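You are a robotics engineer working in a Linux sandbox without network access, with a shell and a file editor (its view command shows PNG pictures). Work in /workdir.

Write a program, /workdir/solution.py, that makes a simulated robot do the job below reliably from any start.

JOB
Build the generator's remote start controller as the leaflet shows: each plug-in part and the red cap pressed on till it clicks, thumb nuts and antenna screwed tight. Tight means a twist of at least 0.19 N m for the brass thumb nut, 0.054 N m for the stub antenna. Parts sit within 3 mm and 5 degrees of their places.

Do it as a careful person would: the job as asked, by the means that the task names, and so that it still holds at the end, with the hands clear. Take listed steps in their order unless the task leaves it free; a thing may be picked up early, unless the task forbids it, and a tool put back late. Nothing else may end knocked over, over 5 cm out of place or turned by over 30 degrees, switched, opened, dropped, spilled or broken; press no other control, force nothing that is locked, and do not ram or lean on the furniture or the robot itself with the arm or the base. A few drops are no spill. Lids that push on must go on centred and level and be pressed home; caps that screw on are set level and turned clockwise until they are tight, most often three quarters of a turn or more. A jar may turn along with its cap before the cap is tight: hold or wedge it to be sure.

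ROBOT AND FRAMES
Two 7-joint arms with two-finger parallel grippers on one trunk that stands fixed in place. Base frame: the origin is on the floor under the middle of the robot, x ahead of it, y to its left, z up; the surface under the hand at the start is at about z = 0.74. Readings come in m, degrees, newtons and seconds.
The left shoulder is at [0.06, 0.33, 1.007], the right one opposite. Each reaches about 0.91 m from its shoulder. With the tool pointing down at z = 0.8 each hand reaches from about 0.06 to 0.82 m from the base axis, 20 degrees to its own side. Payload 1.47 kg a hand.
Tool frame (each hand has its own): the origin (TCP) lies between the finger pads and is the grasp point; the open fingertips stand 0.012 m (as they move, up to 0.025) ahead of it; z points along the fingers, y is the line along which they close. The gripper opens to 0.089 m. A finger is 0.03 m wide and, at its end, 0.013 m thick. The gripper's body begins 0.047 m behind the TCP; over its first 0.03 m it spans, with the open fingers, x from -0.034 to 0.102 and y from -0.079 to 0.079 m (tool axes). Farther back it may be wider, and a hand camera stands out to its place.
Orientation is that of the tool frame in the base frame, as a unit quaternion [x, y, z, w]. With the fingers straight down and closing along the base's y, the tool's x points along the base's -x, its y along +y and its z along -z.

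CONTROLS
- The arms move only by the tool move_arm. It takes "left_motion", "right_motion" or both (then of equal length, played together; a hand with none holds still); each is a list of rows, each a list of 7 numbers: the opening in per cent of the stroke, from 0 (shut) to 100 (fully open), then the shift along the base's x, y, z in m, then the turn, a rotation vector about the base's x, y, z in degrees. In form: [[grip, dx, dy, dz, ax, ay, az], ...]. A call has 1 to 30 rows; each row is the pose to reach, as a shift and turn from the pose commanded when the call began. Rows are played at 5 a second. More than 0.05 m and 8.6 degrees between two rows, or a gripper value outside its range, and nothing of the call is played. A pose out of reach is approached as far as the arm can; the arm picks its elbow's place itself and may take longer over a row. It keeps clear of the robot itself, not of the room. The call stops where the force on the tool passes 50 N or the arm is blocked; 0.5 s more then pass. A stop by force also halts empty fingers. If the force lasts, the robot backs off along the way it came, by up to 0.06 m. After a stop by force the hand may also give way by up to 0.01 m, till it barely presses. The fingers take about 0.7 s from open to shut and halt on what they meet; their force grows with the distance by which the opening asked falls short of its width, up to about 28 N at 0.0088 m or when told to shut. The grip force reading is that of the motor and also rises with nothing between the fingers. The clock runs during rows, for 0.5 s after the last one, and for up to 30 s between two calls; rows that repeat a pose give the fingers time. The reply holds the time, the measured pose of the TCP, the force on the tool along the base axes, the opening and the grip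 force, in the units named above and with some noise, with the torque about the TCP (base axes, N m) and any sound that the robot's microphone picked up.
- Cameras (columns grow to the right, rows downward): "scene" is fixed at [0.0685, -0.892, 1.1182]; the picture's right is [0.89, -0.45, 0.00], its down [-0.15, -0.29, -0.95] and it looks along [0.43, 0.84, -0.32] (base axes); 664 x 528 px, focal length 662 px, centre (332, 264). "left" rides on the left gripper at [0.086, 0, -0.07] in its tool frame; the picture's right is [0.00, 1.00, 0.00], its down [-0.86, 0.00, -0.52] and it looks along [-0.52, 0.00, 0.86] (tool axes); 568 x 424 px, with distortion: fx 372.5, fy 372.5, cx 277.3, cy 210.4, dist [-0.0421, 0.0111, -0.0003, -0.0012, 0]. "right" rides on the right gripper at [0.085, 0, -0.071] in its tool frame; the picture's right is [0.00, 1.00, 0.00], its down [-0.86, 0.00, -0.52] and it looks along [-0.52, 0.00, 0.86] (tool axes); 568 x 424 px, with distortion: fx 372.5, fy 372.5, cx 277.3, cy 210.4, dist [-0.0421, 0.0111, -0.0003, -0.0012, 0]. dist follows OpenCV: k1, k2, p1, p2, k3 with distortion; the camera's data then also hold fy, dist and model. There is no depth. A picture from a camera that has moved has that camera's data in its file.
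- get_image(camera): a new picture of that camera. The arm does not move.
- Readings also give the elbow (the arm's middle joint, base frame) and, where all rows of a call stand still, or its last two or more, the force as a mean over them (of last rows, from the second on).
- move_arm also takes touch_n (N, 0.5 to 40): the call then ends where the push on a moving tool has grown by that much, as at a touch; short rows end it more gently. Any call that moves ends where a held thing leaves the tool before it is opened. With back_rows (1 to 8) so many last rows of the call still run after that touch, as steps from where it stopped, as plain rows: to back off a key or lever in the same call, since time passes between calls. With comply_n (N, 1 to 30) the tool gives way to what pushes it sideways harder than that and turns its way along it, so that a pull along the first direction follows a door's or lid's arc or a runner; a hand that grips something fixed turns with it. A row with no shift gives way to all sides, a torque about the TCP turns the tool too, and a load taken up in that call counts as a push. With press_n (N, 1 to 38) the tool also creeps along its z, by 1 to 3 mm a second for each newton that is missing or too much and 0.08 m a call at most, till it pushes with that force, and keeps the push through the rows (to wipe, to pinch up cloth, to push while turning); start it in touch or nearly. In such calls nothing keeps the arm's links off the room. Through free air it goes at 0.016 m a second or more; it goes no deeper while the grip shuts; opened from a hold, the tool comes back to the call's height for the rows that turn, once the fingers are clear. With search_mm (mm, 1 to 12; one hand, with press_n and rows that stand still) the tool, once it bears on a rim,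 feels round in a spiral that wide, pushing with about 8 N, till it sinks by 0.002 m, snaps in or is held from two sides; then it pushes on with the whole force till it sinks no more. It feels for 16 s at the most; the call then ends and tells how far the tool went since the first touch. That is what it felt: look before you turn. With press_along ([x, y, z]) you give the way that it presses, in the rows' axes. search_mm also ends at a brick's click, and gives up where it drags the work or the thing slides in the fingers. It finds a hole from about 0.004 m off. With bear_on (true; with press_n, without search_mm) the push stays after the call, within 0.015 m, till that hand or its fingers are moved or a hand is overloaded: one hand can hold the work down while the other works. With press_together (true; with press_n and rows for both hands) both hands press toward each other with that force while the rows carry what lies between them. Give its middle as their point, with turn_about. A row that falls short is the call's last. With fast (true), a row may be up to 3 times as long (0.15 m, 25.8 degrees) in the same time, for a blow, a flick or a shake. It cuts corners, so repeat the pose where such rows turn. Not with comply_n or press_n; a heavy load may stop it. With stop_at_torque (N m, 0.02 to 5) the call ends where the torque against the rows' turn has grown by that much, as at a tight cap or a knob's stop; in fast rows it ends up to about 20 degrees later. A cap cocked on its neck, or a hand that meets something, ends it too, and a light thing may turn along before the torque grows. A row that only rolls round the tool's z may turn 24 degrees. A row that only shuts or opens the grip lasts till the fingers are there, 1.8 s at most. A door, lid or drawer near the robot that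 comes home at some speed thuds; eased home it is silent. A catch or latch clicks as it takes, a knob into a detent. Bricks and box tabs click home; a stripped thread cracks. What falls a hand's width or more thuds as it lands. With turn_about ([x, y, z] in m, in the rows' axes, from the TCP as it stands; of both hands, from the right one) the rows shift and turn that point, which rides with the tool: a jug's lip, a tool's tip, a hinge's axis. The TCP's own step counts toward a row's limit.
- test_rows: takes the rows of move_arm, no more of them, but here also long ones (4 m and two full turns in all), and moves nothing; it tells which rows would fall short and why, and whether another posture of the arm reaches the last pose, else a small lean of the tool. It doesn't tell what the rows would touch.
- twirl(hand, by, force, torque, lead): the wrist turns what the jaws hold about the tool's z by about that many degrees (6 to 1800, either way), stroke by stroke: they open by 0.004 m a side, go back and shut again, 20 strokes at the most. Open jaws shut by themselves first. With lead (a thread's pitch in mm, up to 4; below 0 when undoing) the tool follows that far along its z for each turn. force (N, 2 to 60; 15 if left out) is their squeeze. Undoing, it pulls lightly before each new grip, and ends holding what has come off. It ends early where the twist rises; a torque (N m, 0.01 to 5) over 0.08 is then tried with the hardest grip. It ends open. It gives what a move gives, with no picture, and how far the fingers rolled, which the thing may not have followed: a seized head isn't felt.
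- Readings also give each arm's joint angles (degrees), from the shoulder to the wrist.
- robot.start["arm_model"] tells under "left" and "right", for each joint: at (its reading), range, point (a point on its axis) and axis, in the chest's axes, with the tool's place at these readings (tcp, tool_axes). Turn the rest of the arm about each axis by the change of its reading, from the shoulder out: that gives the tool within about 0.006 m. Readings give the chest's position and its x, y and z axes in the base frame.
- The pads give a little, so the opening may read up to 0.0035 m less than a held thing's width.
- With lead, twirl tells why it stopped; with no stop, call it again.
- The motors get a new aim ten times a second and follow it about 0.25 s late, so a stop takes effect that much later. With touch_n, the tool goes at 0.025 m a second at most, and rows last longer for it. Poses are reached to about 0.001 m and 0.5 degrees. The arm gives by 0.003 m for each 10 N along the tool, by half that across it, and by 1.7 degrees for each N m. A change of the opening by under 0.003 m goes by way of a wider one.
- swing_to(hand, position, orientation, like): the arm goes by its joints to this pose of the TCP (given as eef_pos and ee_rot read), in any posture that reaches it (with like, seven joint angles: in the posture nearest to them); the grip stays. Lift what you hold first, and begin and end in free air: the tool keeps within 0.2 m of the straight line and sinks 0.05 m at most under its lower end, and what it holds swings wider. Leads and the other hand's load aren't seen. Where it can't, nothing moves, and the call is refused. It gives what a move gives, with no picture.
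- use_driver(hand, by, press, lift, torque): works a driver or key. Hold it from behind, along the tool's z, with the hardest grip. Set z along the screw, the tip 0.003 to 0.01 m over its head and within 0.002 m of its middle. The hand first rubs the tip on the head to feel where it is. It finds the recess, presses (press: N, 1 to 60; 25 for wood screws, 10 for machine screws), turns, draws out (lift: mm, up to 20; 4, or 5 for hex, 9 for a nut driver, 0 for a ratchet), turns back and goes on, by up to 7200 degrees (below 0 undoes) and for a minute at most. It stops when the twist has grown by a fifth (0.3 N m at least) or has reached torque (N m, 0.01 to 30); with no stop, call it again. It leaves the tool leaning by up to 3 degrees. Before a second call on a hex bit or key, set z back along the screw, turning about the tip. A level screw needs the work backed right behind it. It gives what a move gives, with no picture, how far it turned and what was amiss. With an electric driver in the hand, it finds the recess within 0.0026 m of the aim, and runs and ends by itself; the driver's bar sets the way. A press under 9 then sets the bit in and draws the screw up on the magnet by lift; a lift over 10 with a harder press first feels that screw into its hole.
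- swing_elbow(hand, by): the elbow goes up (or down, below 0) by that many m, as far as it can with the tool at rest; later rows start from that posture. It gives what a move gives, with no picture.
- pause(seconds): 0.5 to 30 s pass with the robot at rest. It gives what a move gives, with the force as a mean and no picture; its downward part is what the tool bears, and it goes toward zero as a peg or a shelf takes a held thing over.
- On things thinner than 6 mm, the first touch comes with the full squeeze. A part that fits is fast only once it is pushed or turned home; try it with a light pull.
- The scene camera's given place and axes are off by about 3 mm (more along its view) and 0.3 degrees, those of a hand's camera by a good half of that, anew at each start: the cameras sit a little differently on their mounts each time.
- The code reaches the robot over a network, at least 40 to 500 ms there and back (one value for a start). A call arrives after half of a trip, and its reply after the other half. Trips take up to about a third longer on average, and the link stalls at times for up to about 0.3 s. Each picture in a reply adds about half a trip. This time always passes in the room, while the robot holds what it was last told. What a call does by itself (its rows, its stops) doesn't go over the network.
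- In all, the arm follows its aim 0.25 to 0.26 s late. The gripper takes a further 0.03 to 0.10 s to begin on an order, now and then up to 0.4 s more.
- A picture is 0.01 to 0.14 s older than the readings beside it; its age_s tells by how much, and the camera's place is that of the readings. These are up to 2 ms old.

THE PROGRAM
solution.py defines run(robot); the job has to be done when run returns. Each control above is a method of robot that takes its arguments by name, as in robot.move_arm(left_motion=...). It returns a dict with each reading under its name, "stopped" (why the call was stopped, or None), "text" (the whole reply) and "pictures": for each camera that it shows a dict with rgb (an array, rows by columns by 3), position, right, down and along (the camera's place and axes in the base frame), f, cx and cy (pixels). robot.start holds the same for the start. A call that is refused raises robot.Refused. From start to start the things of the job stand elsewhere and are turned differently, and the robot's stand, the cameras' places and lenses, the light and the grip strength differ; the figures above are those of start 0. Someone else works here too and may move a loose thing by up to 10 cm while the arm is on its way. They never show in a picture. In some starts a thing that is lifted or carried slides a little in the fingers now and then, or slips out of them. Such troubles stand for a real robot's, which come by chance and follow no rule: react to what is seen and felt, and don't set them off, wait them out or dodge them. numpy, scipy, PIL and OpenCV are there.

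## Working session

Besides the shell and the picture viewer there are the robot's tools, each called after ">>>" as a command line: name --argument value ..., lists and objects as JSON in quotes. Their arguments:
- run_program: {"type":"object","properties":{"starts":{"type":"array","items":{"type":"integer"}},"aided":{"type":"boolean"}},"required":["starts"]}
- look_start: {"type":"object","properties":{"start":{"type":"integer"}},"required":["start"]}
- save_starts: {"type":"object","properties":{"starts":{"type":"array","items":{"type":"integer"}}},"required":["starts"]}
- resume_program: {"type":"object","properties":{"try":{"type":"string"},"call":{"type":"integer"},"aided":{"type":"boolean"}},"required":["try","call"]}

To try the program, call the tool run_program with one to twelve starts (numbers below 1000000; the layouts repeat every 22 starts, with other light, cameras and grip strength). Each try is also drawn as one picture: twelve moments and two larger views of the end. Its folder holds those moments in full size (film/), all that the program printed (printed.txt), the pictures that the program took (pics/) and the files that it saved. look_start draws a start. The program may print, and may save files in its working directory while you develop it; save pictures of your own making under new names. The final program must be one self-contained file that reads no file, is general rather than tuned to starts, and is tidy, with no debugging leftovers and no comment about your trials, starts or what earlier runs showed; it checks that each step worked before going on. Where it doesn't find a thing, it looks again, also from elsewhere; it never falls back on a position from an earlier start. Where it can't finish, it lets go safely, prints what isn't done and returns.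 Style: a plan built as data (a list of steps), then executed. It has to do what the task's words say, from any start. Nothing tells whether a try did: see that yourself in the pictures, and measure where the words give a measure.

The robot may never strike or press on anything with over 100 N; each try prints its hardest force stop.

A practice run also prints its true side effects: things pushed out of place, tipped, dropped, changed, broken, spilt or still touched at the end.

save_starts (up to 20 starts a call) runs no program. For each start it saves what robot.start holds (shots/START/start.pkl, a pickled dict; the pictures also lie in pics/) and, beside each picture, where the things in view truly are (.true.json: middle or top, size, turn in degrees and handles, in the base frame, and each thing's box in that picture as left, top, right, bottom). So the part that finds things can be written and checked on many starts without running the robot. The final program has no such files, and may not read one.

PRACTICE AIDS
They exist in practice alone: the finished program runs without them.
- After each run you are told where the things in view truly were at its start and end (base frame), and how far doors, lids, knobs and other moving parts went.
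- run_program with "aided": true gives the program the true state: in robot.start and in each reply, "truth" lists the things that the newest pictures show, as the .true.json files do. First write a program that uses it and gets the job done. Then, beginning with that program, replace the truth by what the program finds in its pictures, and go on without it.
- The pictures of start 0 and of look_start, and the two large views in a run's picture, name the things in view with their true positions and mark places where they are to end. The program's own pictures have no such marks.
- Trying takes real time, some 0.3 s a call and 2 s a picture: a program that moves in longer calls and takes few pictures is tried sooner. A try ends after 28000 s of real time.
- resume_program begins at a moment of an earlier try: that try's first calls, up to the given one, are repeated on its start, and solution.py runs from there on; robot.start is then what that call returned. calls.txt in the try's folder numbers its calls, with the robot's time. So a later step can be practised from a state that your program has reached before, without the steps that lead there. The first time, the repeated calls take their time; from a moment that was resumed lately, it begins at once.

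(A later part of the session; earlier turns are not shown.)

```bash
cd /workdir; ls -R runs | head -80; head -c 3000 runs/003_start0/printed.txt; cat runs/003_start0/calls.txt | cut -c1-200
```

```text
runs:
003_start0

runs/003_start0:
calls.txt
film
film.png
pics
printed.txt
solution.py

runs/003_start0/film:
00_0s.png
01_5s.png
02_5s.png
03_11s.png
04_16s.png
05_16s.png
06_22s.png
07_22s.png
08_27s.png
09_33s.png
10_33s.png
11_33s.png

runs/003_start0/pics:
000_left.json
000_left.png
000_right.json
000_right.png
000_scene.json
000_scene.png
003_left.json
003_left.png
006_left.json
006_left.png
009_left.json
009_left.png
011_left.json
011_left.png
013_left.json
013_left.png
018_left.json
018_left.png
022_left.json
022_left.png
024_right.json
024_right.png
027_right.json
027_right.png
029_right.json
029_right.png
032_right.json
032_right.png
/workdir/runs/003_start0 ['.link', 'solution.py', 'printed.txt', 'pics'] 2
['Refused', 'start']
move 1.0406980514526367 ['stopped', 'text', 'time_s', 'left_eef_pos', 'left_ee_rot', 'left_contact_force', 'left_torque', 'left_finger_gap', 'left_grasp_force', 'left_joint angles', 'left_elbow', 'right_eef_pos', 'right_ee_rot', 'right_contact_force', 'right_torque', 'right_finger_gap', 'right_grasp_force', 'right_joint angles', 'right_elbow', "left joints allow a turn about the tool's z of", 'chest position', 'chest axes', 'truth', 'pictures'] []
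time_s: 0.9
left_eef_pos: [0.4046, 0.2445, 1.0467]
left_ee_rot: [0.0, 1.0, -0.001, 0.0]
left_contact_force: [0.1, 0.2, -0.2]
left_torque: [-0.02, 0.03, 0.0]
left_finger_gap: 0.0887
left_grasp_force: 0.1
left_joint angles: [35.9, -25.6, -17.8, 127.2, -7.7, 77.5, -158.6]
left_elbow: [0.0031, 0.3911, 1.2928]
right_eef_pos: [0.4408, -0.1418, 1.0662]
right_ee_rot: [0.0, 1.0, 0.0, 0.001]
right_contact_force: [-0.3, -0.1, 1.1]
right_torque: [0.0, 0.02, 0.03]
right_finger_gap: 0.0888
right_grasp_force: 0.0
right_joint angles: [87.0, -18.9, -51.8, 111.6, -15.0, 80.6, -140.7]
right_elbow: [0.0987, -0.3955, 1.2976]
left joints allow a turn about the tool's z of: [20.0, -360.0]
chest position: [-0.0, -0.0001, 1.0069]
chest axes: [[1.0, 0.0, 0.0], [0.0, 1.0, 0.0], [0.0, 0.0, 1.0]]
[{'name': 'circuit board', 'centre': [0.454, 0.464, 0.755], 'size': [0.2, 0.14, 0.03], 'yaw': -179.0, 'tilt': 0, 'foot_top_z': [0.74, 0.77]}, {'name': 'clear cover', 'centre': [0.725, 0.062, 0.785], 'size': [0.324, 0.169, 0.09], 'yaw': -87.0, 'tilt': 0, 'foot_top_z': [0.74, 0.83]}, {'name': 'cube relay', 'centre': [0.647, -0.394, 0.76], 'size': [0.022, 0.028, 0.04], 'yaw': -2.0, 'tilt': 0, 'foot_top_z': [0.74, 0.78]}, {'name': 'cube relay', 'centre': [0.721, -0.15, 0.76], 'size': [0.022, 0.028, 0.04], 'yaw': -165.0, 'tilt': 0, 'foot_top_z': [0.74, 0.78]}, {'name': 'cube relay', 'centre': [0.615, 0.061, 0.754], 'size': [0.022, 0.028, 0.04], 'yaw': 87.0, 'tilt': 90, 'foot_top_z': [0.74, 0.768]}, {'name': 'cube relay', 'centre': [0.502, -0.438, 0.76], 'size': [0.022, 0.028, 0.04], 'yaw': 30.0, 'tilt': 0, 'foot_top_z': [0.74, 0.78]}, {'name': 'yellow blade fuse', 'centre': [0.377, -0.125, 0.744], 'size': [0.009, 0.03, 0.033], 'yaw': -155.0, 'tilt': 87, 'foot_top_z': [0.738, 0.749]}, {'name': 'green blade fuse',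 'centre': [0.672, -0.228, 0.744], 'size': [0.009, 0.03, 0.033], 'yaw': 120.0, 'tilt': 87, 'foot_top_z': [0.738, 0.749]}, {'name': 'red blade fuse', 'centre': [0.383, -0.293, 0.744], 'size': [0.009, 0.03, 0.033], 'yaw': -179.0, 'tilt': 87, 'foot_top_z': [0.738, 0.749]}, {'name': 'blue blade fuse', 'centre': [0.468, -0.409, 0.744], 'size': [0.009, 0.03, 0.033], 'yaw': -158.0, 'tilt': 87, 'foot_top_z': [0.738, 0.749]}, {'name': 'green terminal block', 'centre': [0.715, -0.227, 0.753], 'size': [0.03, 0.015, 0.026], 'yaw': 114.0, 'tilt': 0, 'foot_top_z': [0.74, 0.766]}, {'name': 'orange terminal block', 'centre': [0.709, -0.306, 0.753], 'size': [01 0.9 s move_arm
2 4.9 s swing_to
3 5.1 s get_image
4 7.0 s swing_to
5 7.1 s get_image
6 10.8 s swing_to
7 11.0 s get_image
8 13.0 s swing_to
9 13.2 s get_image
10 15.4 s swing_to
11 15.6 s get_image
12 18.3 s swing_to
13 18.5 s get_image
14 21.4 s swing_to
15 21.6 s get_image
16 24.9 s swing_to
17 25.1 s get_image
18 26.7 s swing_to
19 26.9 s get_image
20 29.5 s swing_to
21 29.7 s get_image
22 32.8 s swing_to
23 32.9 s get_image
```

```bash
cd /workdir; cat > mont.py <<'EOF'
import cv2, numpy as np, sys
def mont(files,out,cols=2,scale=1.6,rot=False,label=True):
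    ims=[]
    for f in files:
        im=cv2.imread(f) if isinstance(f,str) else f
        if rot: im=im[::-1,::-1].copy()
        im=cv2.resize(im,None,fx=scale,fy=scale,interpolation=cv2.INTER_CUBIC if scale>1 else cv2.INTER_AREA)
        if label and isinstance(f,str): cv2.putText(im,f.split('/')[-1],(5,15),0,0.5,(0,255,255),1)
        ims.append(im)
    h=max(i.shape[0] for i in ims); w=max(i.shape[1] for i in ims)
    ims=[np.pad(i,((0,h-i.shape[0]),(0,w-i.shape[1]),(0,0))) for i in ims]
    while len(ims)%cols: ims.append(np.zeros_like(ims[0]))
    cv2.imwrite(out,np.vstack([np.hstack(ims[i:i+cols]) for i in range(0,len(ims),cols)]))
if __name__=='__main__':
    mont(sys.argv[5:],sys.argv[1],int(sys.argv[2]),float(sys.argv[3]),int(sys.argv[4]))
EOF
P=runs/003_start0/pics; python3 mont.py v/a.png 2 1.7 1 $P/003_left.png $P/006_left.png $P/009_left.png $P/011_left.png;  python3 mont.py v/b.png 2 1.7 1 $P/013_left.png $P/018_left.png $P/024_right.png $P/027_right.png $P/029_right.png $P/032_right.png
```

```text
(no output)
```

View /workdir/v/a.png

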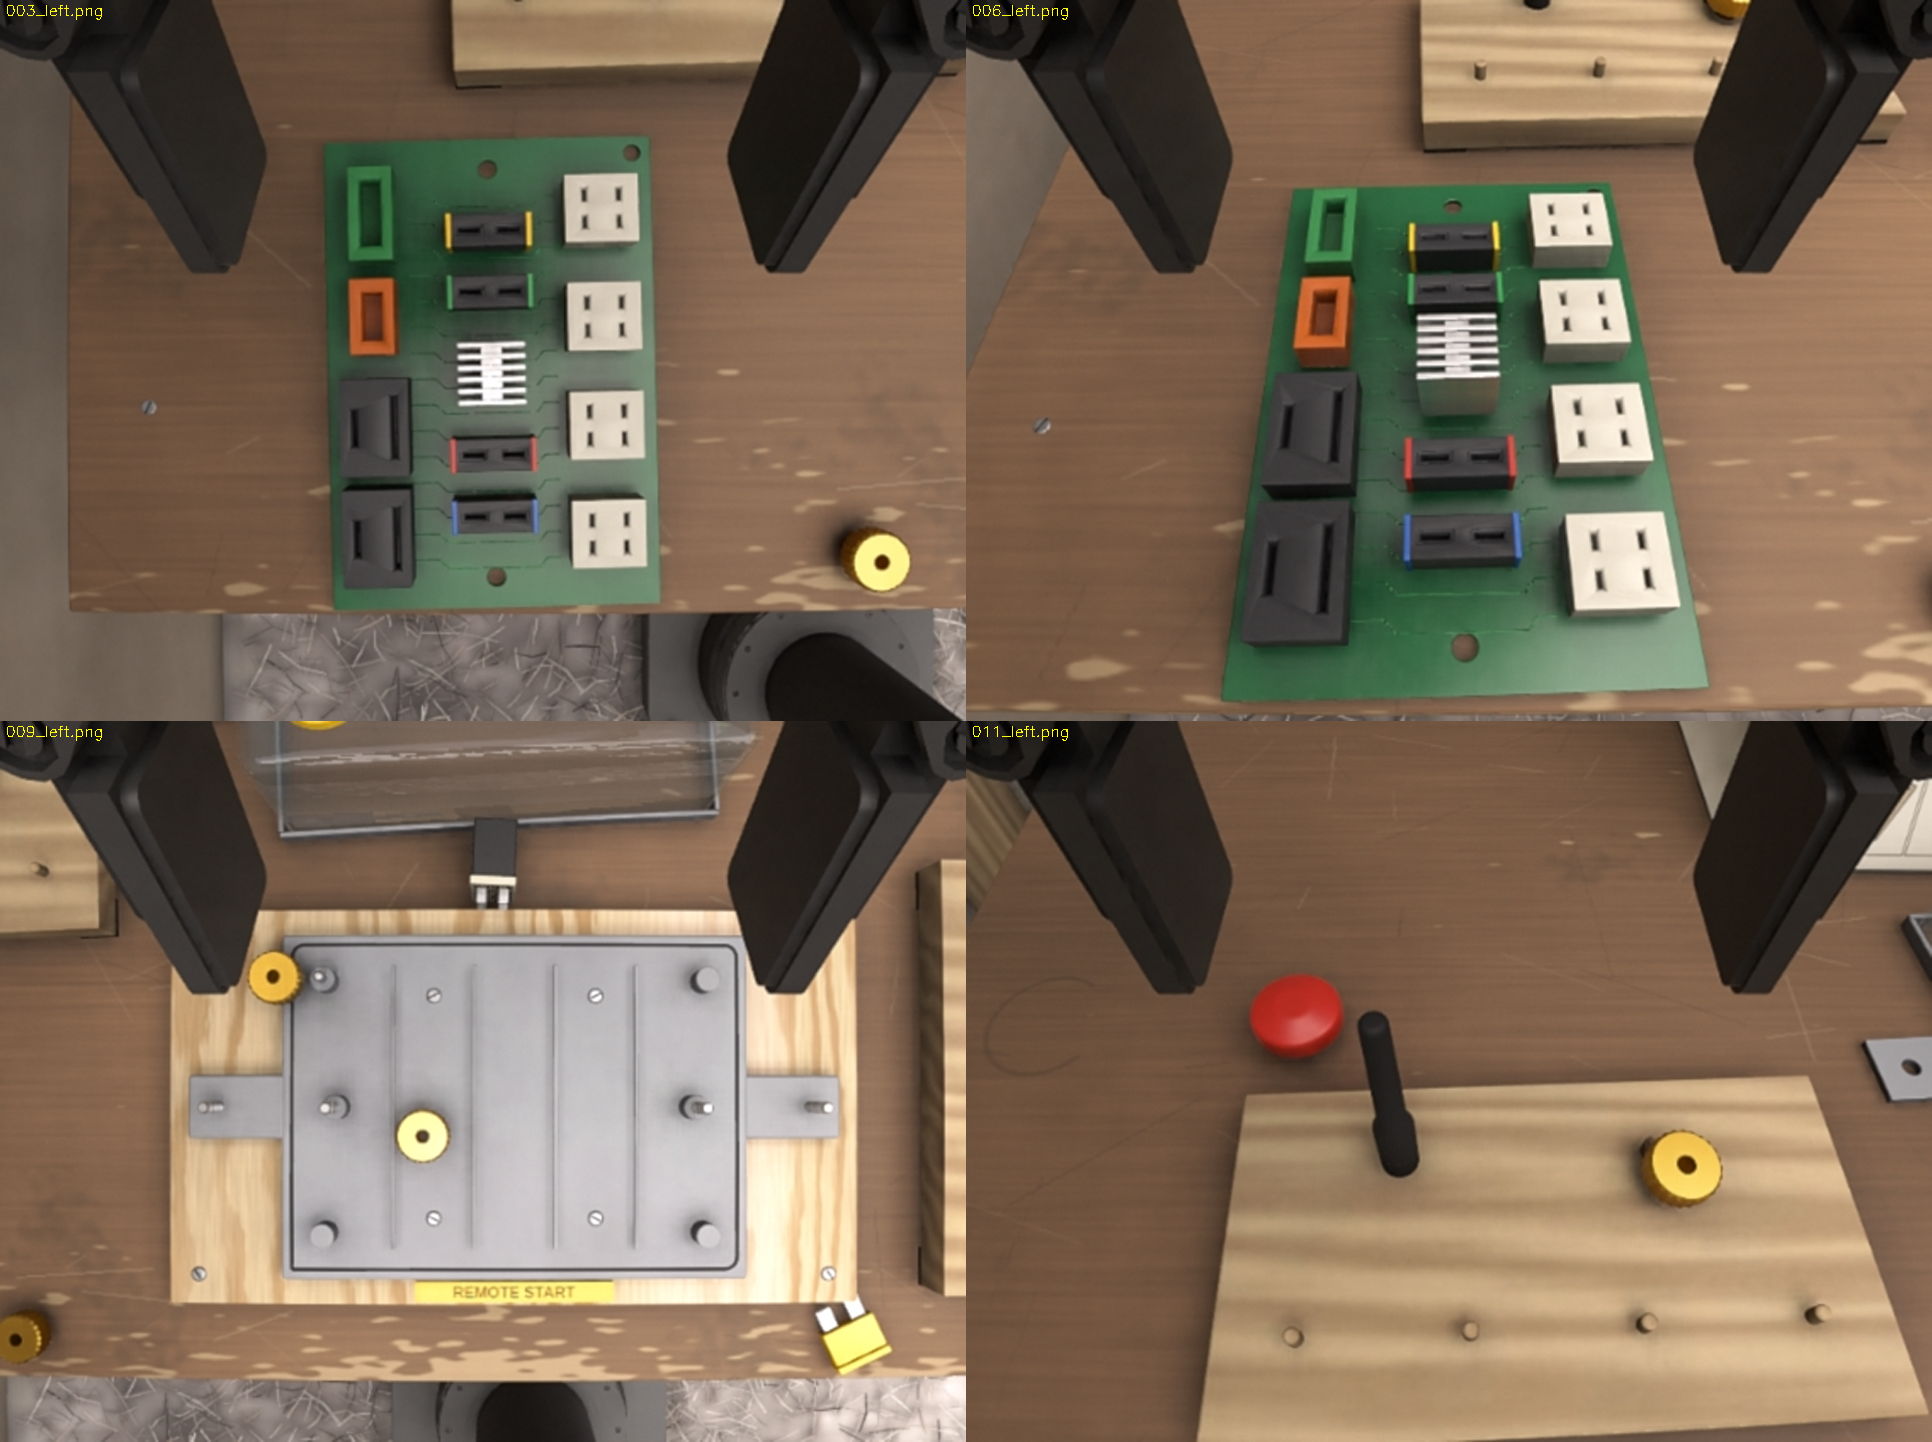

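View /workdir/v/b.png

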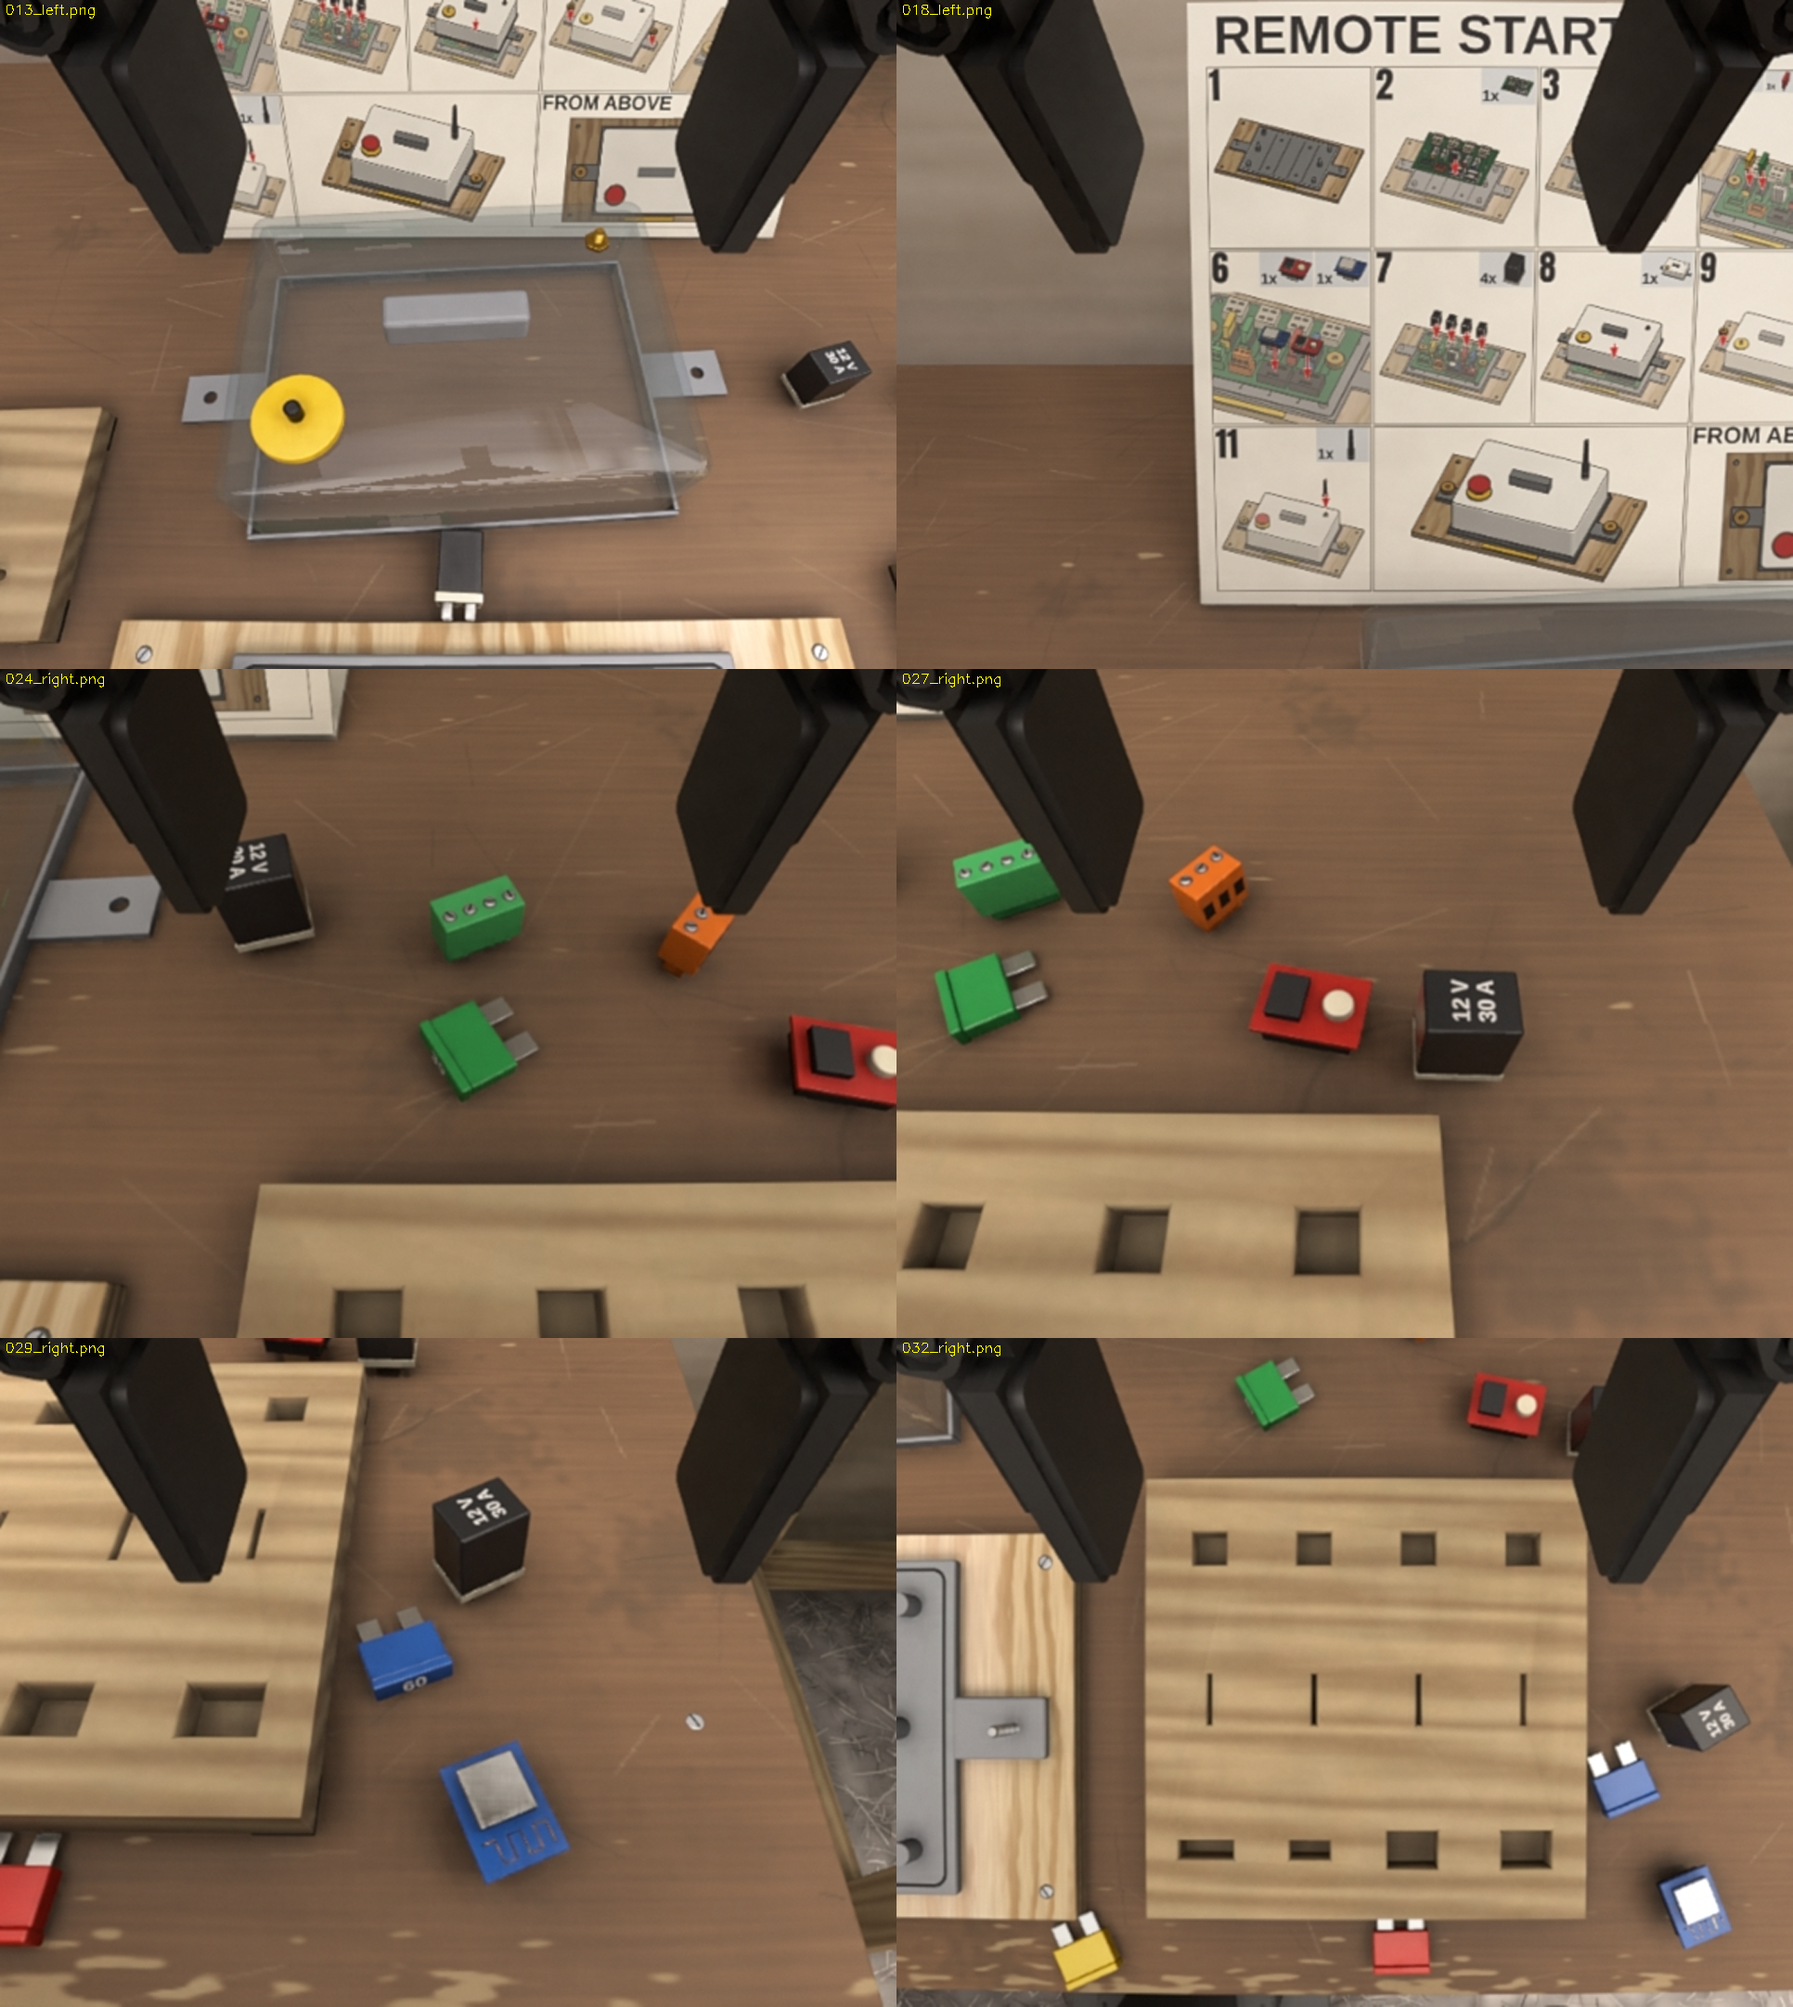

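```bash
cd /workdir; python3 -c "
import pickle,numpy as np
for i in range(22):
    d=pickle.load(open(f'shots/{i}/start.pkl','rb'))
    p=d['pictures']
    print(i,[(p[c]['f'],p[c]['cx'],p[c]['cy'],p[c]['dist'].tolist(),p[c]['rgb'].shape) for c in ['left']],d['left_joint angles'],d['right_joint angles'],d['left_finger_gap'])
" | cut -c1-230; pip list 2>/dev/null | head -40; which gcc g++ cc; python3 --version
```

```text
0 [(372.5, 277.3, 210.4, [-0.0421, 0.0111, -0.0003, -0.0012, 0.0], (424, 568, 3))] [36.9, -24.4, -16.3, 126.4, -6.8, 77.2, -156.5] [87.0, -18.9, -51.8, 111.6, -15.0, 80.6, -140.7] 0.0887
1 [(372.5, 277.3, 210.4, [-0.0421, 0.0111, -0.0003, -0.0012, 0.0], (424, 568, 3))] [61.0, -23.9, -22.2, 117.0, -8.8, 85.4, -138.7] [59.3, -21.0, -20.3, 114.3, -7.2, 85.6, -139.2] 0.0887
2 [(372.5, 277.3, 210.4, [-0.0421, 0.0111, -0.0003, -0.0012, 0.0], (424, 568, 3))] [25.1, -1.1, 7.9, 105.8, 0.1, 75.2, -147.0] [62.1, -41.4, -35.0, 126.2, -22.3, 89.7, -145.5] 0.0887
3 [(372.5, 277.3, 210.4, [-0.0421, 0.0111, -0.0003, -0.0012, 0.0], (424, 568, 3))] [27.3, -4.0, 3.1, 115.5, 0.2, 68.4, -149.6] [63.2, -41.9, -47.4, 129.0, -29.7, 83.3, -152.0] 0.0886
4 [(372.5, 277.3, 210.4, [-0.0421, 0.0111, -0.0003, -0.0012, 0.0], (424, 568, 3))] [38.5, -17.2, -15.2, 127.4, -4.7, 69.3, -154.3] [81.5, -27.8, -50.1, 125.1, -21.8, 74.7, -139.1] 0.0886
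5 [(372.5, 277.3, 210.4, [-0.0421, 0.0111, -0.0003, -0.0012, 0.0], (424, 568, 3))] [36.6, -24.8, -16.1, 124.7, -6.8, 79.3, -156.8] [46.8, -9.1, -17.5, 112.0, -2.8, 76.7, -149.9] 0.0886
6 [(372.5, 277.3, 210.4, [-0.0421, 0.0111, -0.0003, -0.0012, 0.0], (424, 568, 3))] [44.4, -8.9, -15.9, 118.9, -2.6, 69.7, -150.4] [73.9, -41.3, -41.4, 123.5, -25.9, 89.9, -139.6] 0.0886
7 [(372.5, 277.3, 210.4, [-0.0421, 0.0111, -0.0003, -0.0012, 0.0], (424, 568, 3))] [39.7, -11.8, -13.3, 122.5, -2.9, 69.0, -152.3] [66.8, -35.0, -49.5, 127.9, -26.4, 77.9, -151.0] 0.0886
8 [(372.5, 277.3, 210.4, [-0.0421, 0.0111, -0.0003, -0.0012, 0.0], (424, 568, 3))] [43.9, -21.0, -8.7, 115.5, -3.1, 85.2, -143.9] [63.8, -34.5, -36.2, 124.2, -19.6, 85.1, -145.5] 0.0886
9 [(372.5, 277.3, 210.4, [-0.0421, 0.0111, -0.0003, -0.0012, 0.0], (424, 568, 3))] [7.1, 7.7, 24.2, 90.1, -3.2, 82.8, -148.5] [-63.3, -15.6, 43.2, 109.7, 10.7, 81.9, 157.3] 0.0886
10 [(372.5, 277.3, 210.4, [-0.0421, 0.0111, -0.0003, -0.0012, 0.0], (424, 568, 3))] [104.1, -30.9, -74.9, 116.3, -30.9, 74.9, -139.6] [80.7, -30.9, -46.2, 117.8, -21.9, 85.1, -139.2] 0.0889
11 [(372.5, 277.3, 210.4, [-0.0421, 0.0111, -0.0003, -0.0012, 0.0], (424, 568, 3))] [41.4, -11.7, -14.0, 113.3, -2.9, 78.0, -151.6] [79.4, -33.3, -45.7, 120.3, -23.3, 84.8, -139.0] 0.0889
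12 [(372.5, 277.3, 210.4, [-0.0421, 0.0111, -0.0003, -0.0012, 0.0], (424, 568, 3))] [39.7, -13.6, -1.8, 116.8, -0.4, 76.8, -141.9] [-57.6, -35.3, 36.7, 129.4, 20.5, 80.8, 150.3] 0.0887
13 [(372.5, 277.3, 210.4, [-0.0421, 0.0111, -0.0003, -0.0012, 0.0], (424, 568, 3))] [32.9, -7.3, 8.2, 108.4, 1.1, 78.8, -139.1] [-55.7, -33.7, 40.2, 125.6, 21.2, 82.0, 156.3] 0.0887
14 [(372.5, 277.3, 210.4, [-0.0421, 0.0111, -0.0003, -0.0012, 0.0], (424, 568, 3))] [31.3, -3.0, 0.3, 109.7, 0.0, 73.3, -148.4] [78.9, -47.6, -58.2, 121.2, -39.0, 89.0, -147.8] 0.0888
15 [(372.5, 277.3, 210.4, [-0.0421, 0.0111, -0.0003, -0.0012, 0.0], (424, 568, 3))] [49.8, -13.4, -21.9, 115.9, -5.1, 76.6, -150.4] [106.7, -38.7, -80.2, 108.4, -38.5, 81.6, -144.2] 0.0888
16 [(372.5, 277.3, 210.4, [-0.0421, 0.0111, -0.0003, -0.0012, 0.0], (424, 568, 3))] [39.7, -15.0, -14.2, 119.3, -3.8, 75.2, -153.1] [79.0, -34.4, -46.0, 122.7, -24.2, 83.3, -138.6] 0.089
17 [(372.5, 277.3, 210.4, [-0.0421, 0.0111, -0.0003, -0.0012, 0.0], (424, 568, 3))] [27.0, -3.8, 3.4, 116.6, 0.2, 67.3, -149.7] [79.2, -33.1, -45.1, 118.7, -22.8, 86.3, -139.2] 0.0888
18 [(372.5, 277.3, 210.4, [-0.0421, 0.0111, -0.0003, -0.0012, 0.0], (424, 568, 3))] [28.8, -0.9, 4.1, 110.2, 0.1, 70.6, -147.1] [87.5, -36.0, -68.6, 113.8, -33.6, 82.5, -151.8] 0.0889
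19 [(372.5, 277.3, 210.4, [-0.0421, 0.0111, -0.0003, -0.0012, 0.0], (424, 568, 3))] [102.2, -20.7, -76.5, 115.5, -21.3, 70.8, -146.1] [65.2, -11.8, -35.9, 121.5, -7.4, 68.3, -147.3] 0.0888
20 [(372.5, 277.3, 210.4, [-0.0421, 0.0111, -0.0003, -0.0012, 0.0], (424, 568, 3))] [28.9, -2.6, 3.0, 106.8, 0.1, 75.8, -148.1] [76.8, -19.2, -64.4, 118.1, -18.3, 71.4, -160.3] 0.0887
21 [(372.5, 277.3, 210.4, [-0.0421, 0.0111, -0.0003, -0.0012, 0.0], (424, 568, 3))] [25.8, -3.2, -0.2, 107.8, 0.0, 75.4, -154.4] [76.8, -38.5, -42.6, 119.9, -24.9, 90.4, -139.1] 0.0889
Python 3.13.15which: no gcc in (/usr/local/sbin:/usr/local/bin:/usr/sbin:/usr/bin:/sbin:/bin)
which: no g++ in (/usr/local/sbin:/usr/local/bin:/usr/sbin:/usr/bin:/sbin:/bin)
which: no cc in (/usr/local/sbin:/usr/local/bin:/usr/sbin:/usr/bin:/sbin:/bin)
```

View /workdir/runs/003_start0/film.png

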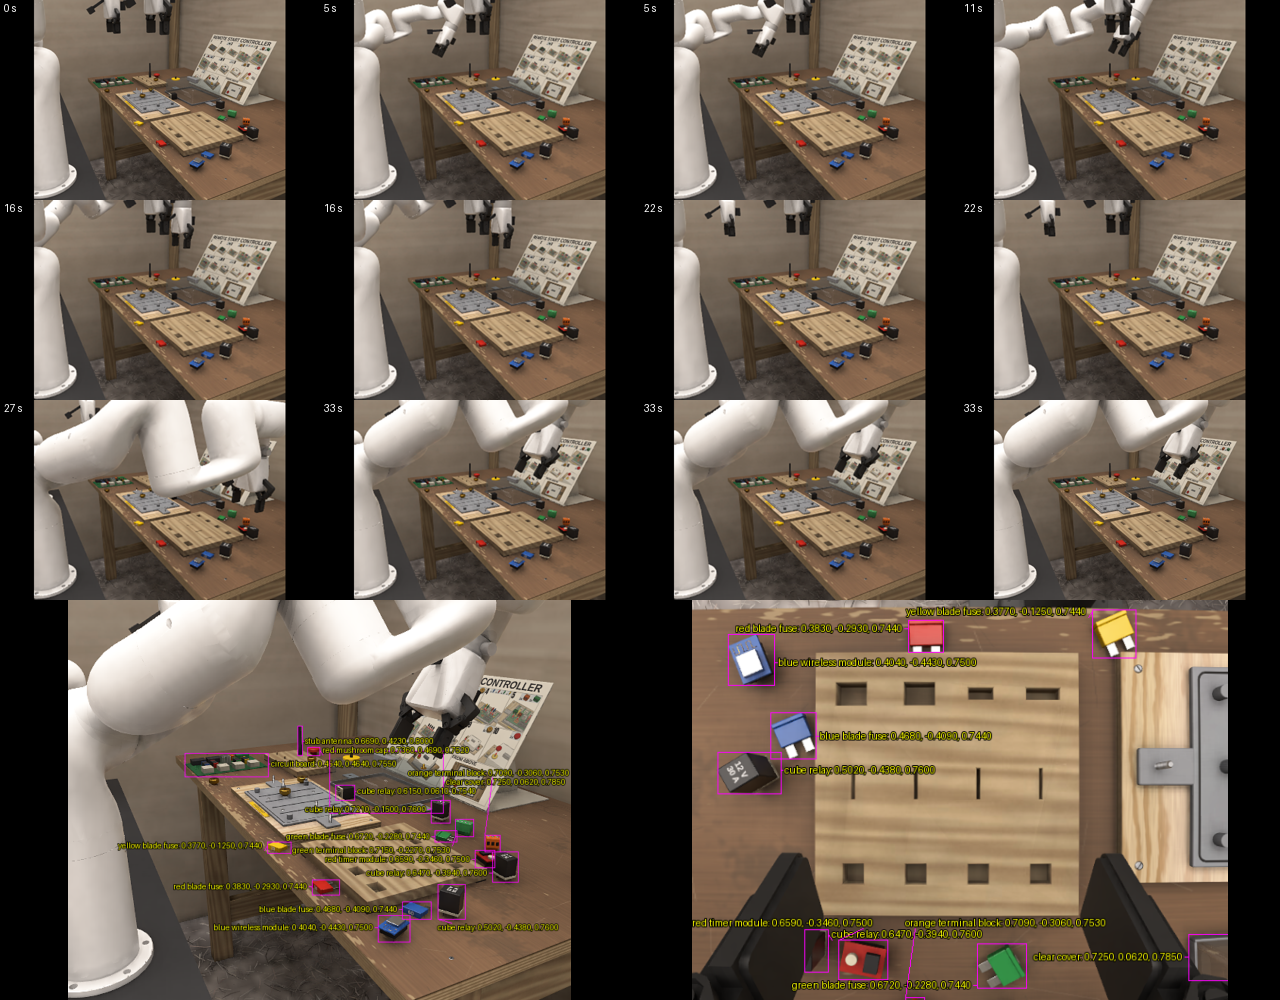

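```bash
mkdir -p /workdir/src; cd /workdir; cat > src/a_geom.py <<'EOF'
import itertools
import math

import cv2
import numpy as np
from scipy import ndimage
from scipy.spatial import ConvexHull
from scipy.spatial.transform import Rotation

MM = 1e-3
X, Y, Z = np.eye(3)


# ---------------------------------------------------------------- poses

def unit(v):
    v = np.asarray(v, float)
    return v / np.maximum(np.linalg.norm(v, axis=-1, keepdims=True), 1e-12)


def rot(axis, degrees):
    return Rotation.from_rotvec(unit(axis) * math.radians(degrees)).as_matrix()


def pose(R=None, p=(0, 0, 0)):
    T = np.eye(4)
    if R is not None:
        T[:3, :3] = R
    T[:3, 3] = p
    return T


def shift(x=0.0, y=0.0, z=0.0):
    return pose(p=(x, y, z))


def turn(axis, degrees):
    return pose(rot(axis, degrees))


def inv(T):
    return np.linalg.inv(T)


def apply(T, points):
    """Points (n x 3, or one) under a pose or under a stack of poses."""
    points = np.asarray(points, float)
    if points.ndim == 1:
        return T[..., :3, :3] @ points + T[..., :3, 3]
    return points @ np.swapaxes(T[..., :3, :3], -1, -2) + T[..., None, :3, 3]


def rotvec(R):
    return Rotation.from_matrix(R).as_rotvec()


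def angle_between(A, B):
    """Degrees between the orientations of two poses."""
    cosine = (np.einsum('...ij,...ij->...', A[..., :3, :3], B[..., :3, :3]) - 1) / 2
    return np.degrees(np.arccos(np.clip(cosine, -1, 1)))


def distance(A, B):
    return np.linalg.norm(A[..., :3, 3] - B[..., :3, 3], axis=-1)


def tilt_of(T):
    """Degrees by which a pose's z leans from the vertical."""
    return np.degrees(np.arccos(np.clip(T[..., 2, 2], -1, 1)))


def yaw_of(T):
    return math.degrees(math.atan2(T[1, 0], T[0, 0]))


def nudge(T, step):
    """A pose shifted by step[:3] and turned about its own origin by step[3:] (outer axes)."""
    step = np.asarray(step, float)
    out = np.array(np.broadcast_to(T, step.shape[:-1] + (4, 4)))
    spin = Rotation.from_rotvec(step[..., 3:].reshape(-1, 3)).as_matrix()
    out[..., :3, :3] = spin.reshape(step.shape[:-1] + (3, 3)) @ out[..., :3, :3]
    out[..., :3, 3] += step[..., :3]
    return out


def step_between(A, B):
    return np.r_[B[:3, 3] - A[:3, 3], rotvec(B[:3, :3] @ A[:3, :3].T)]


def align(a, b):
    """The smallest rotation that takes direction a to direction b."""
    a, b = unit(a), unit(b)
    axis = np.cross(a, b)
    if np.linalg.norm(axis) < 1e-8:
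        axis = np.cross(a, X if abs(a[0]) < 0.9 else Y)
    return rot(axis, math.degrees(math.acos(np.clip(a @ b, -1, 1))))


def heading(degrees):
    return np.array([math.cos(math.radians(degrees)), math.sin(math.radians(degrees)), 0.0])

EOF
cat > src/kin.py <<'EOF'
# ---------------------------------------------------------------- arm kinematics

class Kinematics:
    """One arm's forward and inverse kinematics, for many poses at once (joints in degrees)."""

    def __init__(self, model, chest):
        self.zero = np.array(model['at'], float)
        self.limits = np.array(model['range'], float)
        self.points = apply(chest, np.array(model['point'], float))
        self.axes = unit(np.array(model['axis'], float)) @ chest[:3, :3].T
        tool_axes = Rotation.from_matrix(np.array(model['tool_axes'], float).T).as_matrix()
        self.tool = chest @ pose(tool_axes, model['tcp'])
        self.shoulder = self.points[0]
        self.cross = np.array([np.cross(np.eye(3), a) for a in self.axes])

    def forward(self, joints):
        """Tool poses, and the points and directions of the joints' axes."""
        angles = np.radians(joints - self.zero)
        T = np.tile(np.eye(4), (len(joints), 1, 1))
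        points, axes = np.empty((2, len(joints), 7, 3))
        for i, K in enumerate(self.cross):
            points[:, i] = apply(T, self.points[i])
            axes[:, i] = T[:, :3, :3] @ self.axes[i]
            a = angles[:, i, None, None]
            link = np.tile(np.eye(4), (len(joints), 1, 1))
            link[:, :3, :3] += np.sin(a) * K + (1 - np.cos(a)) * (K @ K)
            link[:, :3, 3] = self.points[i] - link[:, :3, :3] @ self.points[i]
            T = T @ link
        return T @ self.tool, points, axes

    def seeds(self, targets):
        """Elbow-up postures that point the arm at the targets."""
        wrist = targets[:, :3, 3] - 0.25 * targets[:, :3, 2] - self.shoulder
        joints = np.tile([0.0, 0, 0, 110, 0, 70, 0], (len(targets), 1))
        joints[:, 0] = np.degrees(np.arctan2(wrist[:, 1], wrist[:, 0])) * np.sign(self.axes[0, 2])
        T, _, axes = self.forward(joints)
        sine = np.einsum('ni,ni->n', np.cross(T[:, :3, 1], targets[:, :3, 1]), axes[:, 6])
        cosine = np.einsum('ni,ni->n', T[:, :3, 1], targets[:, :3, 1])
        joints[:, 6] = np.degrees(np.arctan2(sine, cosine))
        return joints

    def inverse(self, targets, start=None, rounds=40):
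        """Postures for a stack of tool poses, and whether each pose is reached."""
        joints = self.seeds(targets) if start is None else np.array(np.broadcast_to(start, (len(targets), 7)), float)
        low, high = self.limits[:, 0] + 6, self.limits[:, 1] - 6
        low[3] = 36
        weight = np.array([1, 1, 0.5, 1, 1, 1, 1.0])
        for k in range(rounds):
            T, points, axes = self.forward(joints)
            spin = Rotation.from_matrix(targets[:, :3, :3] @ T[:, :3, :3].transpose(0, 2, 1)).as_rotvec()
            error = np.hstack([targets[:, :3, 3] - T[:, :3, 3], 0.25 * spin])
            J = np.concatenate([np.cross(axes, T[:, None, :3, 3] - points), 0.25 * axes], 2).transpose(0, 2, 1) * weight
            pull = np.zeros_like(joints)
            if start is None and k < rounds - 10:
                pull[:, 2] = -0.3 * np.radians(joints[:, 2])
            error_left = error - np.einsum('nij,nj->ni', J, pull)
            gram = J @ J.transpose(0, 2, 1) + 2e-4 * np.eye(6)
            step = (pull + np.einsum('nji,nj->ni', J, np.linalg.solve(gram, error_left[..., None])[..., 0])) * weight
            step *= np.minimum(1, 0.4 / np.maximum(np.abs(step).max(1, keepdims=True), 1e-9))
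            joints += np.degrees(step)
            joints[:, :6] = np.clip(joints[:, :6], low[:6], high[:6])
        if start is None:
            joints[:, 6] = (joints[:, 6] + 180) % 360 - 180
        return joints, (np.linalg.norm(error, axis=1) < 1e-3) & (np.abs(joints[:, 6]) < high[6])

EOF
cat > t_kin.py <<'EOF'
exec(open('src/a_geom.py').read()); exec(open('src/kin.py').read())
import pickle,time
d=pickle.load(open('shots/0/start.pkl','rb'))
chest=pose(np.array(d['chest axes']).T,d['chest position'])
np.set_printoptions(precision=3,suppress=True,linewidth=150)
for h in ['left','right']:
    k=Kinematics(d['arm_model'][h],chest)
    T,P,A=k.forward(np.zeros((1,7))); print(T[0],P[0],A[0])
    T,P,A=k.forward(np.array([[-64.9, 80.3, 101.8, 87.0, -64.9, 129.8, -148.9]])); print(T[0,:3,3])
k=Kinematics(d['arm_model']['right'],chest)
for x,y in [(0.225,-0.318),(0.3,-0.3),(0.45,0),(0.5,-0.3),(0.7,-0.3),(0.76,-0.3),(0.78,-0.3),(0.8,-0.3)]:
    Ts=np.array([pose(rot(Z,a)@rot(Y,180),(x,y,0.77)) for a in (0,90,180,270)])
    t=time.time();q,ok=k.inverse(Ts); print(x,y,ok,q[1].round(),time.time()-t)
Ts=np.array([pose(rot(Z,a)@rot(Y,180+b),(0.5,-0.25,0.79)) for b in (-30,60,90) for a in range(0,360,45) ])
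q,ok=k.inverse(Ts);print(np.c_[q.round(),ok])
Ts=np.tile(Ts,(20,1,1));t=time.time();q,ok=k.inverse(Ts);print(len(Ts),time.time()-t)
EOF
python3 t_kin.py
```

```text
[[-1.     0.     0.    -0.041]
 [-0.    -1.    -0.     0.33 ]
 [ 0.    -0.     1.     1.889]
 [ 0.     0.     0.     1.   ]] [[ 0.06   0.33   1.007]
 [ 0.06   0.33   1.007]
 [ 0.06   0.33   1.3  ]
 [ 0.112  0.33   1.3  ]
 [ 0.035  0.33   1.642]
 [ 0.035  0.33   1.642]
 [-0.041  0.33   1.739]] [[ 0.  0. -1.]
 [-0.  1.  0.]
 [ 0.  0. -1.]
 [-0.  1.  0.]
 [-0. -0. -1.]
 [-0.  1.  0.]
 [-0.  0. -1.]]
[0.491 0.463 0.906]
[[-1.     0.    -0.    -0.041]
 [-0.    -1.    -0.    -0.33 ]
 [-0.    -0.     1.     1.889]
 [ 0.     0.     0.     1.   ]] [[ 0.06  -0.33   1.007]
 [ 0.06  -0.33   1.007]
 [ 0.06  -0.33   1.3  ]
 [ 0.113 -0.33   1.3  ]
 [ 0.035 -0.33   1.642]
 [ 0.035 -0.33   1.642]
 [-0.041 -0.33   1.739]] [[ 0.  0.  1.]
 [-0.  1.  0.]
 [-0.  0.  1.]
 [-0.  1. -0.]
 [ 0. -0.  1.]
 [-0.  1.  0.]
 [-0. -0.  1.]]
[ 0.491 -0.463  0.906]
0.225 -0.318 [False False False False] [   4. -110.    0.  175.    0.   91.   94.] 0.0570828914642334
0.3 -0.3 [False  True  True  True] [  7. -18.  -0. 175.   0.  23.  97.] 0.056665897369384766
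0.45 0 [ True  True  True  True] [ 40.  25.  -0. 119.   0.  36. 130.] 0.053071022033691406
0.5 -0.3 [False  True  True  True] [  4.  15.  -0. 135.   0.  30.  94.] 0.05769491195678711
0.7 -0.3 [False  True  True  True] [ 3. 47. -0. 82.  0. 51. 93.] 0.059880971908569336
0.76 -0.3 [False  True  True  True] [ 2. 62. -0. 54.  0. 64. 92.] 0.06203627586364746
0.78 -0.3 [False  True  True  True] [ 2. 72. -0. 36. -0. 72. 92.] 0.05427432060241699
0.8 -0.3 [False False False False] [ 2. 73. -0. 36.  0. 76. 92.] 0.05816531181335449
[[   3.   12.   -1.  138. -117.    1.  -61.    1.]
 [  11.   10.    0.  143.   83.   16.   66.    1.]
 [  -0.   16.    0.  132.   47.   43.   52.    1.]
 [   1.   27.    0.  113.   23.   65.   31.    1.]
 [   8.   33.    0.  101.    4.   76.    6.    1.]
 [  17.   30.   -0.  106.  -14.   71.  -20.    1.]
 [  22.   21.   -0.  123.  -35.   54.  -43.    1.]
 [  17.   11.   -0.  140.  -64.   29.  -61.    1.]
 [   7.   64.    0.   57.    7.  119. -174.    0.]
 [  22.   57.   -0.   71.  -21.  109.  161.    1.]
 [  33.   38.   -0.  108.  -47.   82.  151.    1.]
 [  32.   20.   -0.  139.  -90.   58.  155.    1.]
 [  16.   40.    4.  157.   19.  -77.    3.    1.]
 [  -5.   14.   -0.  148.  119.   50. -162.    1.]
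 [ -14.   29.    0.  123.   64.   70. -151.    1.]
 [  -7.   48.    0.   87.   32.   97. -154.    1.]
 [  40.  112.    8.   36.  167.  156.    9.    0.]
 [ -35.  112.  -28.   36. -156.  140.   -3.    0.]
 [  39.   59.   -0.   90.  -55.  109.  155.    1.]
 [  44.   41.   -0.  131.  -91.   90.  172.    0.]
 [ -80. -107.  140.  149.   56.  -61.   82.    1.]
 [ -19.   37.   -0.  145.  115.   91.  178.    0.]
 [ -22.   50.    0.  110.   69.   97. -161.    1.]
 [ -12.   75.    0.   58.   44.  128. -150.    1.]]
480 0.4852433204650879
```

```bash
cd /workdir; python3 - <<'EOF'
s=open('src/kin.py').read()
s=s.replace("pull[:, 2] = -0.3 * np.radians(joints[:, 2])","pull[:, 2] = 0.5 * np.radians(35 - joints[:, 2])")
s=s.replace("joints = np.tile([0.0, 0, 0, 110, 0, 70, 0], (len(targets), 1))","joints = np.tile([0.0, 30, 0, 100, 0, 50, 0], (len(targets), 1))")
open('src/kin.py','w').write(s)
EOF
cat > x_survey.py <<'EOF'
import time,json
def cam_pose(target, dist, elev, az):
    a=heading(az)*math.cos(math.radians(elev))-Z*math.sin(math.radians(elev))
    r=heading(az+90)
    return pose(np.array([r,np.cross(a,r),a]).T,np.array(target)-dist*a)
def tool_of(r,h):
    return pose(Rotation.from_quat(r[h+'_ee_rot']).as_matrix(),r[h+'_eef_pos'])
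def cam_of(p):
    return pose(Rotation.from_matrix(np.array([p['right'],p['down'],p['along']]).T).as_matrix(),p['position'])
def run(robot):
    t00=time.time()
    d=robot.start
    chest=pose(np.array(d['chest axes']).T,d['chest position'])
    K={h:Kinematics(d['arm_model'][h],chest) for h in ('left','right')}
    M={h:inv(tool_of(d,h))@cam_of(d['pictures'][h]) for h in K}
    cc=[t for t in d['truth'] if t['name']=='clear cover'][0]['centre']
    bx,by=cc[0]-0.245,cc[1]
    def go(h,T):
        q,ok=K[h].inverse(T[None])
        t=time.time()
        try:
            r=robot.swing_to(hand=h,position=T[:3,3].tolist(),orientation=Rotation.from_matrix(T[:3,:3]).as_quat().tolist(),like=q[0].tolist())
        except robot.Refused as e:
            print('refused',ok,q.round(),e); return False
        print(h,ok,q[0].round(),r[h+'_joint angles'],r['stopped'],r['time_s'],round(time.time()-t,1),(1000*(np.array(r[h+'_eef_pos'])-T[:3,3])).round(1))
        return True
    def look(h,*a):
        if go(h,cam_pose(*a)@inv(M[h])):
            robot.get_image(camera=h)
    go('left',pose(rot(Y,180),(0.38,0.42,1.08)))
    for h,s in (('right',-1),('left',1)):
        look(h,[bx,by,0.75],0.33,85,0)
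        look(h,[bx,by,0.75],0.30,60,-s*80)
        look(h,[bx,by,0.75],0.30,65,-s*170)
        look(h,[bx-0.04,by+s*0.17,0.75],0.38,85,0)
        look(h,[bx+0.17,by+s*0.15,0.75],0.38,72,0)
        look(h,[bx+0.17,by+s*0.40,0.75],0.38,72,0)
        look(h,[bx-0.04,by+s*0.40,0.75],0.38,85,0)
    print('total',time.time()-t00, t00)
EOF
cat src/a_geom.py src/kin.py x_survey.py > solution.py; python3 t_kin.py | tail -34
```

```text
[ 0.491 -0.463  0.906]
0.225 -0.318 [False False False False] [  2. -85.  44. 175.  46.  73.  81.] 0.04362010955810547
0.3 -0.3 [False  True  True  True] [-19. -20.  35. 174.  27.  25.  79.] 0.04242110252380371
0.45 0 [ True  True  True  True] [  6.  30.  35. 118. -27.  39. 149.] 0.04188942909240723
0.5 -0.3 [ True  True  True  True] [-32.  19.  35. 134. -21.  32. 109.] 0.04183030128479004
0.7 -0.3 [ True  True  True  True] [-22.  53.  35.  81. -33.  57. 110.] 0.04265952110290527
0.76 -0.3 [ True  True  True  True] [-14.  67.  35.  53. -34.  69. 106.] 0.04339790344238281
0.78 -0.3 [False False False False] [ -8.  75.  35.  36. -35.  76. 102.] 0.043111324310302734
0.8 -0.3 [False False False False] [ -1.  85.  32.  36. -32.  83.  96.] 0.04316067695617676
[[ -32.   14.   35.  141. -110.    8.  -72.    1.]
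 [ -24.   12.   35.  143.   78.   11.   69.    1.]
 [ -35.   19.   35.  133.   34.   37.   61.    1.]
 [ -31.   31.   35.  114.    5.   61.   44.    1.]
 [ -21.   39.   35.  101.  -15.   77.   20.    1.]
 [ -13.   36.   35.  105.  -32.   78.   -7.    1.]
 [ -11.   25.   35.  121.  -48.   62.  -34.    1.]
 [ -17.   14.   35.  139.  -71.   36.  -57.    1.]
 [ -11.   69.   35.   56.  -16.  120. -158.    1.]
 [   1.   63.   35.   69.  -42.  119.  175.    0.]
 [   4.   44.   35.  106.  -63.   97.  160.    1.]
 [  -1.   24.   35.  139.  -96.   70.  155.    1.]
 [ -14.   48.   34.  155.   20.  -84.  -20.    1.]
 [ -41.   17.   35.  147.  118.   42. -167.    1.]
 [ -47.   34.   35.  125.   49.   56. -143.    1.]
 [ -34.   54.   35.   89.   11.   89. -139.    1.]
 [  28.  100.  161.   36.  169.  172. -172.    0.]
 [  27.  104.   29.   36.  -76.  156.  136.    0.]
 [  13.   67.   35.   87.  -77.  130.  163.    1.]
 [   8.   49.   35.  132. -106.  113.  169.    1.]
 [  25.   72.   -2.  143.   27.  -89.   17.    0.]
 [ -59.   45.   35.  143.  104.   67.  171.    0.]
 [ -54.   57.   35.  113.   49.   76. -151.    1.]
 [ -31.   80.   35.   61.   20.  117. -135.    1.]]
480 0.3918156623840332
```

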